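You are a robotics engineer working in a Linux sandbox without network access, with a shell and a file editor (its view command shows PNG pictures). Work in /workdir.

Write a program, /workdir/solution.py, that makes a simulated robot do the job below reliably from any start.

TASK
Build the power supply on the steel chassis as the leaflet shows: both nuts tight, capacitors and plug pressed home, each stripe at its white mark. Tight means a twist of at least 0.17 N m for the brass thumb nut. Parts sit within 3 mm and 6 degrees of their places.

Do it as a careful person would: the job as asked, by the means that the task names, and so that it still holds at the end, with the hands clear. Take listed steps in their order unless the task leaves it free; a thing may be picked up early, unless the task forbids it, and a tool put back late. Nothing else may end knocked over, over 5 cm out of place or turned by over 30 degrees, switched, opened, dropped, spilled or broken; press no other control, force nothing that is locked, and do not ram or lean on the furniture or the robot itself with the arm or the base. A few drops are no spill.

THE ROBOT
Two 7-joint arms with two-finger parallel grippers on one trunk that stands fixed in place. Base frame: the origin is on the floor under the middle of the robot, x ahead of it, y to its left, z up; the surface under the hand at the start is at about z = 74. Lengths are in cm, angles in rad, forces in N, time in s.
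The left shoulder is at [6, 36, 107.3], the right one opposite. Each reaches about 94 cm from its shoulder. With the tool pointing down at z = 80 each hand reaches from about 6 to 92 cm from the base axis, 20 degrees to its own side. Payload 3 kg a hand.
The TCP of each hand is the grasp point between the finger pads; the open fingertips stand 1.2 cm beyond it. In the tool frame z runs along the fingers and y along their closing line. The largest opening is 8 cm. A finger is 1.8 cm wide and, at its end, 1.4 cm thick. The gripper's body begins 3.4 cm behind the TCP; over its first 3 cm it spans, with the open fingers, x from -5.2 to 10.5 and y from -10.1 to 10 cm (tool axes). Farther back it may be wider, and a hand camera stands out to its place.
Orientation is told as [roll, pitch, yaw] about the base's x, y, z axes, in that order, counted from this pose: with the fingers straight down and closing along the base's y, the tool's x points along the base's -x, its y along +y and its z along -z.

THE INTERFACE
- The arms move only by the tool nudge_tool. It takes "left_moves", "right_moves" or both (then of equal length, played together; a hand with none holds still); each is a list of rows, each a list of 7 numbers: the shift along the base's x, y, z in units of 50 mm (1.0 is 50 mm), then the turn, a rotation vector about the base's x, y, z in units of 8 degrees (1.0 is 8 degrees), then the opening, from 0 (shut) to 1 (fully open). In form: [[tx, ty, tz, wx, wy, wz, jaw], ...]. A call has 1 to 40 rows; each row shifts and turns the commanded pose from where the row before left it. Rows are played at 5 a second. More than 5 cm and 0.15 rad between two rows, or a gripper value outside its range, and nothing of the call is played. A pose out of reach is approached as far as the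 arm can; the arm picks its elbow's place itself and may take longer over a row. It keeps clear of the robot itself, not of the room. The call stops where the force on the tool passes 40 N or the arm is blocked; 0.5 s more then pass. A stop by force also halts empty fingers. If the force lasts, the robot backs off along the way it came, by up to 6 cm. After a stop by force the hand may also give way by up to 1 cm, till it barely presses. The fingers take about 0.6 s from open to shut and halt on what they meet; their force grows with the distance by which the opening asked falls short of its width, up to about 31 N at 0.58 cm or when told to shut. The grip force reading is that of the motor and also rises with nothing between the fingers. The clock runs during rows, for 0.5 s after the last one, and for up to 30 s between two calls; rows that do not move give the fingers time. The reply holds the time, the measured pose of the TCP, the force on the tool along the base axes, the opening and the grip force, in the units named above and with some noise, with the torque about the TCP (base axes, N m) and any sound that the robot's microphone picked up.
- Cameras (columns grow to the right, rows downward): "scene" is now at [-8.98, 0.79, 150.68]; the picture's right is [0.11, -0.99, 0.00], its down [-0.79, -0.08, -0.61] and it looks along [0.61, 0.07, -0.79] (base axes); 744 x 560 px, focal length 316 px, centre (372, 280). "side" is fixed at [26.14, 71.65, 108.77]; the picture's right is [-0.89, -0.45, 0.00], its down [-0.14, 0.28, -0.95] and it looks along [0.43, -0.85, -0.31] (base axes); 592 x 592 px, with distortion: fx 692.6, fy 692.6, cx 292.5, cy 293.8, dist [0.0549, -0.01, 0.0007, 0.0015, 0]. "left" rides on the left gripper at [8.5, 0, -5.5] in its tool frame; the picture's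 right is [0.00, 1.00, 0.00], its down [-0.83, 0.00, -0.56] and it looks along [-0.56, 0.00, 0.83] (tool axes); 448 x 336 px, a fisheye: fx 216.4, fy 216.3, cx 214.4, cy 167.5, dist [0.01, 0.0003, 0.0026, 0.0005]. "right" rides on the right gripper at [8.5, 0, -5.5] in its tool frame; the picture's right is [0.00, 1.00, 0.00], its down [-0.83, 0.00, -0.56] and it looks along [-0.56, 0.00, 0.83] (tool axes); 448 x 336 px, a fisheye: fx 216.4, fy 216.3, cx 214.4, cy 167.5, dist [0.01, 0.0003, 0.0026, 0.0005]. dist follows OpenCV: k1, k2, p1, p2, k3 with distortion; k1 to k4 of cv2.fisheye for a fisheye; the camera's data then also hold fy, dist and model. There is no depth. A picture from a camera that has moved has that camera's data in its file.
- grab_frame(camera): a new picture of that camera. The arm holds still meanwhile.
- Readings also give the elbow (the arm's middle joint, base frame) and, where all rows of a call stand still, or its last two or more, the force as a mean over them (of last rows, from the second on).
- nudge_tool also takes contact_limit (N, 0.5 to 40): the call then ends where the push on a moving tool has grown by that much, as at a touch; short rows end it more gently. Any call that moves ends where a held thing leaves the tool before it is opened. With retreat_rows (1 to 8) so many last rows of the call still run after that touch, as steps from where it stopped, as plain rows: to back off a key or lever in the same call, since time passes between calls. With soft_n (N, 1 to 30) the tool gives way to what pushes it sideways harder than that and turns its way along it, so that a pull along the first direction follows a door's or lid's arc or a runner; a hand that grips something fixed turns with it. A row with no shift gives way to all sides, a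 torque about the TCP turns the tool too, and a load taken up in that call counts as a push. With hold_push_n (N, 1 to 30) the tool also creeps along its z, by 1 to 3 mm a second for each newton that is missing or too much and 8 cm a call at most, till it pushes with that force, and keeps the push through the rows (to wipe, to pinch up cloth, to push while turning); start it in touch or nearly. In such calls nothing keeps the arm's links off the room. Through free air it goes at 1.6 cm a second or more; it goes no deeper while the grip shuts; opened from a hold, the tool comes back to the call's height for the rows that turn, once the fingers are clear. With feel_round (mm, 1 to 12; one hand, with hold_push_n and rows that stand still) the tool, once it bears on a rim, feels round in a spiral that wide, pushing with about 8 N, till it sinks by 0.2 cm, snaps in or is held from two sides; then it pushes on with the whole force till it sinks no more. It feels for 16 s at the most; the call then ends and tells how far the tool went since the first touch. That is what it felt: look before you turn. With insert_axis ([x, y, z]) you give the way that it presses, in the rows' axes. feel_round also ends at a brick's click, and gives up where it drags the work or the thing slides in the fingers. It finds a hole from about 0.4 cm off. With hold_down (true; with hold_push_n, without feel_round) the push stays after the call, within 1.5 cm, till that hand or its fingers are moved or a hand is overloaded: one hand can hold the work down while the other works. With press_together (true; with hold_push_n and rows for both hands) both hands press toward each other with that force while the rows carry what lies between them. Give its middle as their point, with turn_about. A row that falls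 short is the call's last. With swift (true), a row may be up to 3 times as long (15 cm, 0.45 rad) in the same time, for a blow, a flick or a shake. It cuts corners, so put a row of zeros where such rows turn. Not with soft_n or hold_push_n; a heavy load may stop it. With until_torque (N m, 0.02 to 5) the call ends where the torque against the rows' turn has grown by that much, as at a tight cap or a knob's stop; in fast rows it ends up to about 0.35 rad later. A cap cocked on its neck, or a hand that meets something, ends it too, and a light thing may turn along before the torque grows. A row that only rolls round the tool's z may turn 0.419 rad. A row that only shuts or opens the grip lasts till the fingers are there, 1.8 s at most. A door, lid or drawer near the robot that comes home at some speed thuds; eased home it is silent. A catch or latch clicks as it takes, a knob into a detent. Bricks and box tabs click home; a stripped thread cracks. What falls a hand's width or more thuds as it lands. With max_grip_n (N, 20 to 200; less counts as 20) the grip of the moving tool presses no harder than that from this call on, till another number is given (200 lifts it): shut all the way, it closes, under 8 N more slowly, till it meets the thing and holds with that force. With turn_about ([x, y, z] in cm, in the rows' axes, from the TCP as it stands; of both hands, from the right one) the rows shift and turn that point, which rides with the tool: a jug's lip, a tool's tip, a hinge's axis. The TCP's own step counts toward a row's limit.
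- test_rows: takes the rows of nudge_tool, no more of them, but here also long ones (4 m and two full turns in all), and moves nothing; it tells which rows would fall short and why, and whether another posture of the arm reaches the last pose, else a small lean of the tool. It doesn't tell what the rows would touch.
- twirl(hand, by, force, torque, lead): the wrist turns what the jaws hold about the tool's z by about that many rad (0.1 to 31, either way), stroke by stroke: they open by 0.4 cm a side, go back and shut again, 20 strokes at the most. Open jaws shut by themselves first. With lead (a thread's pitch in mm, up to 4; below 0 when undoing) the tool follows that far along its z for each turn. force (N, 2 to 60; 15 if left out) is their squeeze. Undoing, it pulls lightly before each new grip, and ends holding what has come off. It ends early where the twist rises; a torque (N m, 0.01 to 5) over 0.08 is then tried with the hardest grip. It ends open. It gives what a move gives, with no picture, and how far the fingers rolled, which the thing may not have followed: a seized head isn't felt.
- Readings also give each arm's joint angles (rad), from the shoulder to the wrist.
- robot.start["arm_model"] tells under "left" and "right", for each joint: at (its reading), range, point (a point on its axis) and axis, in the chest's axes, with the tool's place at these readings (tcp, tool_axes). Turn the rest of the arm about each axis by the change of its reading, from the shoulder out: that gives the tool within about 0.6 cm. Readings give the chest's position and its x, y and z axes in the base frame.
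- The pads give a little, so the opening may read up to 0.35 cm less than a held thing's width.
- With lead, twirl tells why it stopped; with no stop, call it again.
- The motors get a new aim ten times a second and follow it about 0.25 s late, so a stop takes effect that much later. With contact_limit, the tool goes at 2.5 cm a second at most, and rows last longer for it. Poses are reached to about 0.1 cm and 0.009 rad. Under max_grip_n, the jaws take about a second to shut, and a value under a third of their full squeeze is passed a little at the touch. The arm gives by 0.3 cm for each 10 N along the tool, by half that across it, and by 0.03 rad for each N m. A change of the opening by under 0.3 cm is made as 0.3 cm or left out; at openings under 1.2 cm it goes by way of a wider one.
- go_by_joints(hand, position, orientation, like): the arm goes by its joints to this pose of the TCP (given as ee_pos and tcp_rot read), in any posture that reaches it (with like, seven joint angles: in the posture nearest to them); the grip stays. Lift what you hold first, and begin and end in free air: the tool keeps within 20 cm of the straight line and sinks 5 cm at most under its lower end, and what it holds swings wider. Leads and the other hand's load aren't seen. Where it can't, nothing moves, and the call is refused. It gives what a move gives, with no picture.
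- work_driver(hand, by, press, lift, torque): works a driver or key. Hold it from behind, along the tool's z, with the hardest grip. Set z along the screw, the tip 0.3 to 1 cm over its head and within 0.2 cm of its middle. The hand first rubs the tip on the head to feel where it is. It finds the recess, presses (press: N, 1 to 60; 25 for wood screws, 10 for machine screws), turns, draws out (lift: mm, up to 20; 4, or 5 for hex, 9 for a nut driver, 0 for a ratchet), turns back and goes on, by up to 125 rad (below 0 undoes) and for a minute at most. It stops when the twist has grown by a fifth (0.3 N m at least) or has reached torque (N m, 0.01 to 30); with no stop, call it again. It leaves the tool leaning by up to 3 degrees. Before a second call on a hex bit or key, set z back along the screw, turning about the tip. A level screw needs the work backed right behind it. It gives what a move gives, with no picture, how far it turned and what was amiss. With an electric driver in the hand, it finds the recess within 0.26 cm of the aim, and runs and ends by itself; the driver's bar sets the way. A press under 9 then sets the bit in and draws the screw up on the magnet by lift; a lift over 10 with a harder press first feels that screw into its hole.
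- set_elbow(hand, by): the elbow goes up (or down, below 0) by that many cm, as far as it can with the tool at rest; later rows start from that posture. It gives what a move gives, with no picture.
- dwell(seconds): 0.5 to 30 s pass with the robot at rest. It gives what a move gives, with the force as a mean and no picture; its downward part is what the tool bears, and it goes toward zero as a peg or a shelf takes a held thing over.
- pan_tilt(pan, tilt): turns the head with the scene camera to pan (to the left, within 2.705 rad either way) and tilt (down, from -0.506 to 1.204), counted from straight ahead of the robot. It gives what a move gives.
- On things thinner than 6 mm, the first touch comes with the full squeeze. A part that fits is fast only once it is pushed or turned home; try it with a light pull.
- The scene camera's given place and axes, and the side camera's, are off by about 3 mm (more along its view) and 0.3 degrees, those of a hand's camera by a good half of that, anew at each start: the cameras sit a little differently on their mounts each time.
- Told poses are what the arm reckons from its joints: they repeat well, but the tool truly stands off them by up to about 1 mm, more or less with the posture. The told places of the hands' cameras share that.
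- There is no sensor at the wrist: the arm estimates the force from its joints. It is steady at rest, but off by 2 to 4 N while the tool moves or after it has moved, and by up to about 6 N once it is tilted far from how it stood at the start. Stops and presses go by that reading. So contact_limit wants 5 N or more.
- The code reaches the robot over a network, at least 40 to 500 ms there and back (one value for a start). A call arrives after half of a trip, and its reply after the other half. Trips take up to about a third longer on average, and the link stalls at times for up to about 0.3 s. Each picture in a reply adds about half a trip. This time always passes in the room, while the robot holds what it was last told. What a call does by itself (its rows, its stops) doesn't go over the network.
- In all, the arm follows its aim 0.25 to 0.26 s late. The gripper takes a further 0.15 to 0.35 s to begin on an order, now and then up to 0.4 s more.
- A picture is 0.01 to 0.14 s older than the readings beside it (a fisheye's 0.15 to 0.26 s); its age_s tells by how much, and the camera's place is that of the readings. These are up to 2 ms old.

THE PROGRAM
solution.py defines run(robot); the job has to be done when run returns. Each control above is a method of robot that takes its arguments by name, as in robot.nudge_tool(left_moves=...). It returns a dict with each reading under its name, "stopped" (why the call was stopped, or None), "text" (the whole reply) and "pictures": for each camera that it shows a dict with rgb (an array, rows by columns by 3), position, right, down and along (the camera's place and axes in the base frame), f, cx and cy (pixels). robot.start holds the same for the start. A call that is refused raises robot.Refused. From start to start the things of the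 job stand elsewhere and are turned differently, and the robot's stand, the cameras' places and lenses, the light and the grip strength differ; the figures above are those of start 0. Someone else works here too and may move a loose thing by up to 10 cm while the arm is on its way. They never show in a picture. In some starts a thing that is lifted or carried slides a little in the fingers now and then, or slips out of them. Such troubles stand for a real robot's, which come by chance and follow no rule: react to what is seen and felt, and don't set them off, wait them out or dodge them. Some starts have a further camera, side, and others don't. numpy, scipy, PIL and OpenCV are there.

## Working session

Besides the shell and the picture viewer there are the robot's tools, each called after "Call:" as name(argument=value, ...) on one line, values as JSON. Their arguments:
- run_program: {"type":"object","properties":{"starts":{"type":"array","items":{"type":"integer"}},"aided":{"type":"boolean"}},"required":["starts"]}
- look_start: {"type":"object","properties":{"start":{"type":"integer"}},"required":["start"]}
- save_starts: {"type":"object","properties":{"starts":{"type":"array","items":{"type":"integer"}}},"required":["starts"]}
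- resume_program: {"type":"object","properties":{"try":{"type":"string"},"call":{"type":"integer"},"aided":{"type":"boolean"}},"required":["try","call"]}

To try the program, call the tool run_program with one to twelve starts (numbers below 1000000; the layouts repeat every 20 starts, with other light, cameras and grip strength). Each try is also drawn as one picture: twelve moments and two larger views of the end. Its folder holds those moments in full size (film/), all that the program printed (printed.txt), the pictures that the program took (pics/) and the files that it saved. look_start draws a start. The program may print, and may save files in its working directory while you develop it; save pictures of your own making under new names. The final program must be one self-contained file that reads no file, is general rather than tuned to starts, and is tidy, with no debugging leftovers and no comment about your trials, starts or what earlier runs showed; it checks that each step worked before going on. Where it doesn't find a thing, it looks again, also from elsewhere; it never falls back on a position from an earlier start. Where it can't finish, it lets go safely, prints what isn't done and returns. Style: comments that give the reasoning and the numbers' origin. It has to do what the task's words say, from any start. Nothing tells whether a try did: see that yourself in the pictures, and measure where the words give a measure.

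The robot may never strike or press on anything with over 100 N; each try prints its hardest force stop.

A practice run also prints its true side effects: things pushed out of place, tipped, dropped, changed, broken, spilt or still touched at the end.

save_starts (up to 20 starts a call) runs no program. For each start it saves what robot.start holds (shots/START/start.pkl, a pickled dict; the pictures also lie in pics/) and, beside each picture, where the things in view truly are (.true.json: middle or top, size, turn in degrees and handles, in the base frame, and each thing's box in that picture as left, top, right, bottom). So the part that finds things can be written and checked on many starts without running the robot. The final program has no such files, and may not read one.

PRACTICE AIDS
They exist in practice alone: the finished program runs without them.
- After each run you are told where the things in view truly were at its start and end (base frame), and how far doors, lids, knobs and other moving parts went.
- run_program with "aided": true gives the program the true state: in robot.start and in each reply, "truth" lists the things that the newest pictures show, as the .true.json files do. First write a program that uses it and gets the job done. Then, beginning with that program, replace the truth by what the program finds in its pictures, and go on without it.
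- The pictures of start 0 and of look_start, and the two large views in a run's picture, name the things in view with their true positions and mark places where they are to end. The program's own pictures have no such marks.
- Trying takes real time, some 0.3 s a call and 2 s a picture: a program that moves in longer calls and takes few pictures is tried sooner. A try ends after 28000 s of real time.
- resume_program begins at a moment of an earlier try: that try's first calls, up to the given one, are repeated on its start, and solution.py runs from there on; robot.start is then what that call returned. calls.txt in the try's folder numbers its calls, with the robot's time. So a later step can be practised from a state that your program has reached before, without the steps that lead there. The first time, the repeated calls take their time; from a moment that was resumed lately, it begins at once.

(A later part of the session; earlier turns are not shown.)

Call:
run_program(starts=[64,77,71,66], aided=true)

```text
start 64: the program ran to its end; ended at 4484 s after 1631 calls; force stops 0; side effects: none; picture: runs/020_start64/film.png
truly, at the start (base frame, cm): steel chassis middle [50.1, -1.3, 77.1], turned 80.0 degrees; rubber disc middle [41.3, 27.6, 76.3], turned 73.0 degrees; rubber disc middle [48.0, 25.6, 76.3], turned 73.0 degrees; steel disc middle [54.7, 23.5, 76.3], turned 73.0 degrees; ring transformer middle [32.6, 12.2, 75.5], turned -43.0 degrees; finned heat sink middle [36.7, 0.2, 75.0], turned -98.0 degrees; square rectifier middle [32.9, 22.2, 74.9], turned 12.0 degrees; brass thumb nut middle [36.2, -7.4, 75.2], turned 108.0 degrees; brass thumb nut middle [29.6, -20.4, 75.2], turned -23.0 degrees; blue capacitor middle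 [56.2, -19.7, 77.2], turned 92.0 degrees; blue capacitor middle [56.7, -29.0, 75.5], turned 123.0 degrees; orange terminal plug middle [38.3, -15.1, 74.7], turned 107.0 degrees; peg board middle [48.0, 25.6, 75.3], turned -107.0 degrees; capacitor block middle [50.2, -19.9, 74.7], turned -88.0 degrees; brown mailer right inner wall middle [42.5, 42.1, 74.1], turned to 0.0 degrees (shut 90.0, open 0.0); leaflet middle [71.1, 2.1, 87.3], turned -88.0 degrees
truly, at the end (base frame, cm): steel chassis middle [50.0, -1.4, 77.1], turned 81.0 degrees; rubber disc middle [48.8, -8.7, 79.0], turned 46.0 degrees; rubber disc middle [48.8, -8.7, 75.7], turned 55.0 degrees; steel disc middle [48.8, -8.7, 79.3], turned 49.0 degrees; ring transformer middle [48.7, -8.6, 77.4], turned -55.0 degrees; finned heat sink middle [50.1, -0.7, 76.6], turned -99.0 degrees; square rectifier middle [50.0, -0.8, 76.8], turned -10.0 degrees; brass thumb nut middle [48.8, -8.7, 80.7], turned -28.0 degrees; brass thumb nut middle [50.1, -0.8, 77.9], turned 15.0 degrees; blue capacitor middle [31.7, -1.7, 75.5], turned 151.0 degrees; blue capacitor middle [47.8, 7.1, 78.2], turned -99.0 degrees; orange terminal plug middle [55.5, 5.8, 77.0], turned -99.0 degrees; brown mailer front wall middle [33.0, 63.0, 74.1], turned to -0.0 degrees (shut 90.0, open 0.0); red banana lead middle [38.5, -55.2, 74.3]; brown mailer right front ear middle [33.1, 51.4, 74.1], turned to -0.0 degrees (shut 90.0, open 0.0); brown mailer middle [42.5, 63.0, 74.1], turned -90.0 degrees
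truly, parts that move: brown mailer right inner wall turns from 90 (shut) to 0 (open) degrees: 0 at the start, 0 to 0 on the way, 0 at the end; brown mailer front wall turns from 90 (shut) to 0 (open) degrees: -0 at the start, -0 to -0 on the way, -0 at the end; brown mailer right front ear turns from 90 (shut) to 0 (open) degrees: -0 at the start, -0 to -0 on the way, -0 at the end; brown mailer left front ear turns from 90 (shut) to 0 (open) degrees: -0 at the start, -0 to -0 on the way, -0 at the end; brown mailer right wall top turns from 90 (shut) to 0 (open) degrees: 0 at the start, 0 to 0 on the way, 0 at the end; brown mailer right outer wall turns from 90 (shut) to 0 (open) degrees: -0 at the start, -0 to -0 on the way, -0 at the end; brown mailer right back ear turns from 90 (shut) to 0 (open) degrees: 0 at the start, 0 to 0 on the way, 0 at the end; brown mailer right lid wing turns from 90 (shut) to 0 (open) degrees: 0 at the start, 0 to 0 on the way, 0 at the end

start 77: the program ran to its end; ended at 5106 s after 2538 calls; force stops 0; side effects: none; picture: runs/020_start77/film.png
truly, at the start (base frame, cm): steel chassis middle [47.3, -5.0, 77.1], turned -90.0 degrees; rubber disc middle [40.1, 22.5, 76.3], turned 75.0 degrees; rubber disc middle [46.8, 20.7, 76.3], turned 75.0 degrees; steel disc middle [53.6, 18.9, 76.3], turned 75.0 degrees; ring transformer middle [35.4, -2.4, 75.5], turned -104.0 degrees; finned heat sink middle [35.8, -12.3, 75.0], turned 72.0 degrees; square rectifier middle [29.3, 17.9, 74.9], turned 69.0 degrees; brass thumb nut middle [32.2, -19.0, 75.2], turned -14.0 degrees; brass thumb nut middle [37.9, -19.0, 75.2], turned -89.0 degrees; blue capacitor middle [53.8, -34.7, 75.5], turned -109.0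 degrees; blue capacitor middle [46.2, -36.1, 75.5], turned -50.0 degrees; orange terminal plug middle [40.6, -33.7, 74.7], turned -125.0 degrees; capacitor block middle [49.3, -25.5, 74.7], turned -90.0 degrees; blue banana plug middle [50.7, -45.6, 74.6], turned 90.0 degrees; leaflet middle [71.9, 4.4, 87.3], turned -87.0 degrees; peg board middle [46.8, 20.7, 75.3], turned -105.0 degrees
truly, at the end (base frame, cm): steel chassis middle [47.5, -4.9, 77.1], turned -90.0 degrees; rubber disc middle [47.7, 2.5, 79.0], turned 68.0 degrees; rubber disc middle [47.5, 2.4, 75.7], turned 55.0 degrees; steel disc middle [47.6, 2.4, 79.3], turned 66.0 degrees; ring transformer middle [47.5, 2.4, 77.4], turned -136.0 degrees; finned heat sink middle [47.5, -5.5, 76.6], turned 90.0 degrees; square rectifier middle [45.0, -1.4, 77.3], turned 14.0 degrees; brass thumb nut middle [44.3, -6.4, 76.5], turned -109.0 degrees; brass thumb nut middle [44.1, -8.8, 76.6], turned -106.0 degrees; blue capacitor middle [51.0, -13.0, 78.2], turned 90.0 degrees; blue capacitor middle [69.4, -29.1, 75.5], turned -112.0 degrees; orange terminal plug middle [43.2, -12.9, 77.0], turned 90.0 degrees; brown mailer front wall middle [33.0, 58.0, 74.1], turned to -0.0 degrees (shut 90.0, open 0.0); red banana lead middle [38.5, -60.2, 74.3]; brown mailer left front ear middle [33.1, 69.7, 74.1], turned to -0.0 degrees (shut 90.0, open 0.0); brown mailer middle [42.5, 58.0, 74.1], turned -90.0 degrees
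truly, parts that move: brown mailer front wall turns from 90 (shut) to 0 (open) degrees: -0 at the start, -0 to -0 on the way, -0 at the end; brown mailer left front ear turns from 90 (shut) to 0 (open) degrees: -0 at the start, -0 to -0 on the way, -0 at the end; brown mailer right front ear turns from 90 (shut) to 0 (open) degrees: -0 at the start, -0 to -0 on the way, -0 at the end; brown mailer right inner wall turns from 90 (shut) to 0 (open) degrees: 0 at the start, 0 to 0 on the way, 0 at the end; brown mailer right wall top turns from 90 (shut) to 0 (open) degrees: 0 at the start, 0 to 0 on the way, 0 at the end; brown mailer right outer wall turns from 90 (shut) to 0 (open) degrees: -0 at the start, -0 to -0 on the way, -0 at the end; brown mailer right back ear turns from 90 (shut) to 0 (open) degrees: 0 at the start, 0 to 0 on the way, 0 at the end

start 71: the program ran to its end; ended at 5675 s after 2103 calls; force stops 0; side effects: none; picture: runs/020_start71/film.png
truly, at the start (base frame, cm): steel chassis middle [57.3, 5.0, 77.1], turned -90.0 degrees; rubber disc middle [44.4, 31.6, 76.3], turned 63.0 degrees; rubber disc middle [50.6, 28.4, 76.3], turned 63.0 degrees; steel disc middle [56.8, 25.3, 76.3], turned 63.0 degrees; ring transformer middle [69.6, 7.3, 75.5], turned -84.0 degrees; finned heat sink middle [44.3, -24.9, 75.0], turned 3.0 degrees; square rectifier middle [41.6, -6.7, 74.9], turned -12.0 degrees; brass thumb nut middle [41.7, 0.8, 75.2], turned -26.0 degrees; brass thumb nut middle [38.1, -14.8, 75.2], turned 97.0 degrees; blue capacitor middle [67.2, -22.9, 75.5], turned 121.0 degrees; blue capacitor middle [60.0, -22.9, 75.5], turned 65.0 degrees; orange terminal plug middle [47.6, -18.8, 74.7], turned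 -152.0 degrees; blue banana plug middle [60.7, -35.6, 74.6], turned 90.0 degrees; capacitor block middle [59.3, -15.5, 74.7], turned -90.0 degrees; blue banana plug middle [60.7, -40.8, 74.6], turned 90.0 degrees; blue banana lead middle [48.5, -38.2, 74.3]
truly, at the end (base frame, cm): steel chassis middle [57.1, 5.0, 77.1], turned -91.0 degrees; rubber disc middle [57.3, 12.4, 79.0], turned 30.0 degrees; rubber disc middle [57.2, 12.4, 75.7], turned 59.0 degrees; steel disc middle [57.2, 12.4, 79.3], turned 71.0 degrees; ring transformer middle [57.3, 12.4, 77.4], turned -142.0 degrees; finned heat sink middle [57.1, 4.5, 76.6], turned 90.0 degrees; square rectifier middle [57.1, 4.4, 76.8], turned -1.0 degrees; brass thumb nut middle [57.1, 4.4, 77.9], turned -69.0 degrees; brass thumb nut middle [54.5, 8.9, 76.8], turned 136.0 degrees; blue capacitor middle [20.2, -6.9, 6.1], turned -103.0 degrees; blue capacitor middle [60.5, -3.0, 78.2], turned 89.0 degrees; orange terminal plug middle [52.7, -2.9, 77.0], turned 89.0 degrees; brown mailer right front ear middle [43.1, 56.4, 74.1], turned to -0.0 degrees (shut 90.0, open 0.0); brown mailer front wall middle [43.0, 68.0, 74.1], turned to -0.0 degrees (shut 90.0, open 0.0); red banana lead middle [48.5, -50.2, 74.3]; brown mailer right outer wall middle [52.5, 55.0, 74.1], turned to -0.0 degrees (shut 90.0, open 0.0)
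truly, parts that move: brown mailer right front ear turns from 90 (shut) to 0 (open) degrees: -0 at the start, -0 to -0 on the way, -0 at the end; brown mailer front wall turns from 90 (shut) to 0 (open) degrees: -0 at the start, -0 to -0 on the way, -0 at the end; brown mailer right outer wall turns from 90 (shut) to 0 (open) degrees: -0 at the start, -0 to -0 on the way, -0 at the end; brown mailer right inner wall turns from 90 (shut) to 0 (open) degrees: 0 at the start, 0 to 0 on the way, 0 at the end; brown mailer right wall top turns from 90 (shut) to 0 (open) degrees: 0 at the start, 0 to 0 on the way, 0 at the end; brown mailer right back ear turns from 90 (shut) to 0 (open) degrees: 0 at the start, 0 to 0 on the way, 0 at the end

start 66: the program ran to its end; ended at 694 s after 305 calls; force stops 0; side effects: none; picture: runs/020_start66/film.png
truly, at the start (base frame, cm): steel chassis middle [56.5, 12.5, 77.1], turned -15.0 degrees; rubber disc middle [47.3, 28.0, 76.3], turned 87.0 degrees; rubber disc middle [54.3, 27.6, 76.3], turned 87.0 degrees; steel disc middle [61.3, 27.3, 76.3], turned 87.0 degrees; ring transformer middle [52.1, -2.1, 75.5], turned 34.0 degrees; finned heat sink middle [62.8, -8.4, 75.0], turned -58.0 degrees; square rectifier middle [34.7, -19.7, 74.9], turned -79.0 degrees; brass thumb nut middle [39.7, -0.6, 75.2], turned 79.0 degrees; brass thumb nut middle [35.2, -5.7, 75.2], turned 129.0 degrees; blue capacitor middle [60.7, -20.1, 77.2], turned 89.0 degrees; blue capacitor middle [54.7, -20.0, 77.2], turned 89.0 degrees; orange terminal plug middle [49.7, -9.7, 74.7], turned -117.0 degrees; capacitor block middle [54.7, -20.0, 74.7], turned -91.0 degrees; peg board middle [54.3, 27.6, 75.3], turned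 -93.0 degrees; blue banana plug middle [55.7, -35.6, 74.6], turned 90.0 degrees; blue banana plug middle [55.7, -40.8, 74.6], turned 90.0 degrees
truly, at the end (base frame, cm): steel chassis middle [56.5, 12.5, 77.1], turned -15.0 degrees; rubber disc middle [49.4, 14.4, 75.7], turned 80.0 degrees; rubber disc middle [52.9, 23.7, 75.0], turned 74.0 degrees; steel disc middle [61.3, 27.3, 76.3], turned 87.0 degrees; ring transformer middle [49.4, 14.3, 77.4], turned 83.0 degrees; finned heat sink middle [62.8, -8.4, 75.0], turned -58.0 degrees; square rectifier middle [34.7, -19.7, 74.9], turned -79.0 degrees; brass thumb nut middle [39.7, -0.6, 75.2], turned 79.0 degrees; brass thumb nut middle [35.2, -5.7, 75.2], turned 129.0 degrees; blue capacitor middle [60.7, -20.1, 77.2], turned 89.0 degrees; blue capacitor middle [54.7, -20.0, 77.2], turned 89.0 degrees; orange terminal plug middle [49.7, -9.7, 74.7], turned -117.0 degrees; brown mailer right front ear middle [38.1, 56.4, 74.1], turned to -0.0 degrees (shut 90.0, open 0.0); brown mailer front wall middle [38.0, 68.0, 74.1], turned to -0.0 degrees (shut 90.0, open 0.0); red banana lead middle [43.5, -50.2, 74.3]; brown mailer right outer wall middle [47.5, 55.0, 74.1], turned to -0.0 degrees (shut 90.0, open 0.0)
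truly, parts that move: brown mailer right front ear turns from 90 (shut) to 0 (open) degrees: -0 at the start, -0 to -0 on the way, -0 at the end; brown mailer front wall turns from 90 (shut) to 0 (open) degrees: -0 at the start, -0 to -0 on the way, -0 at the end; brown mailer right outer wall turns from 90 (shut) to 0 (open) degrees: -0 at the start, -0 to -0 on the way, -0 at the end; brown mailer right inner wall turns from 90 (shut) to 0 (open) degrees: 0 at the start, 0 to 0 on the way, 0 at the end; brown mailer right wall top turns from 90 (shut) to 0 (open) degrees: 0 at the start, 0 to 0 on the way, 0 at the end; brown mailer right back ear turns from 90 (shut) to 0 (open) degrees: 0 at the start, 0 to 0 on the way, 0 at the end
```

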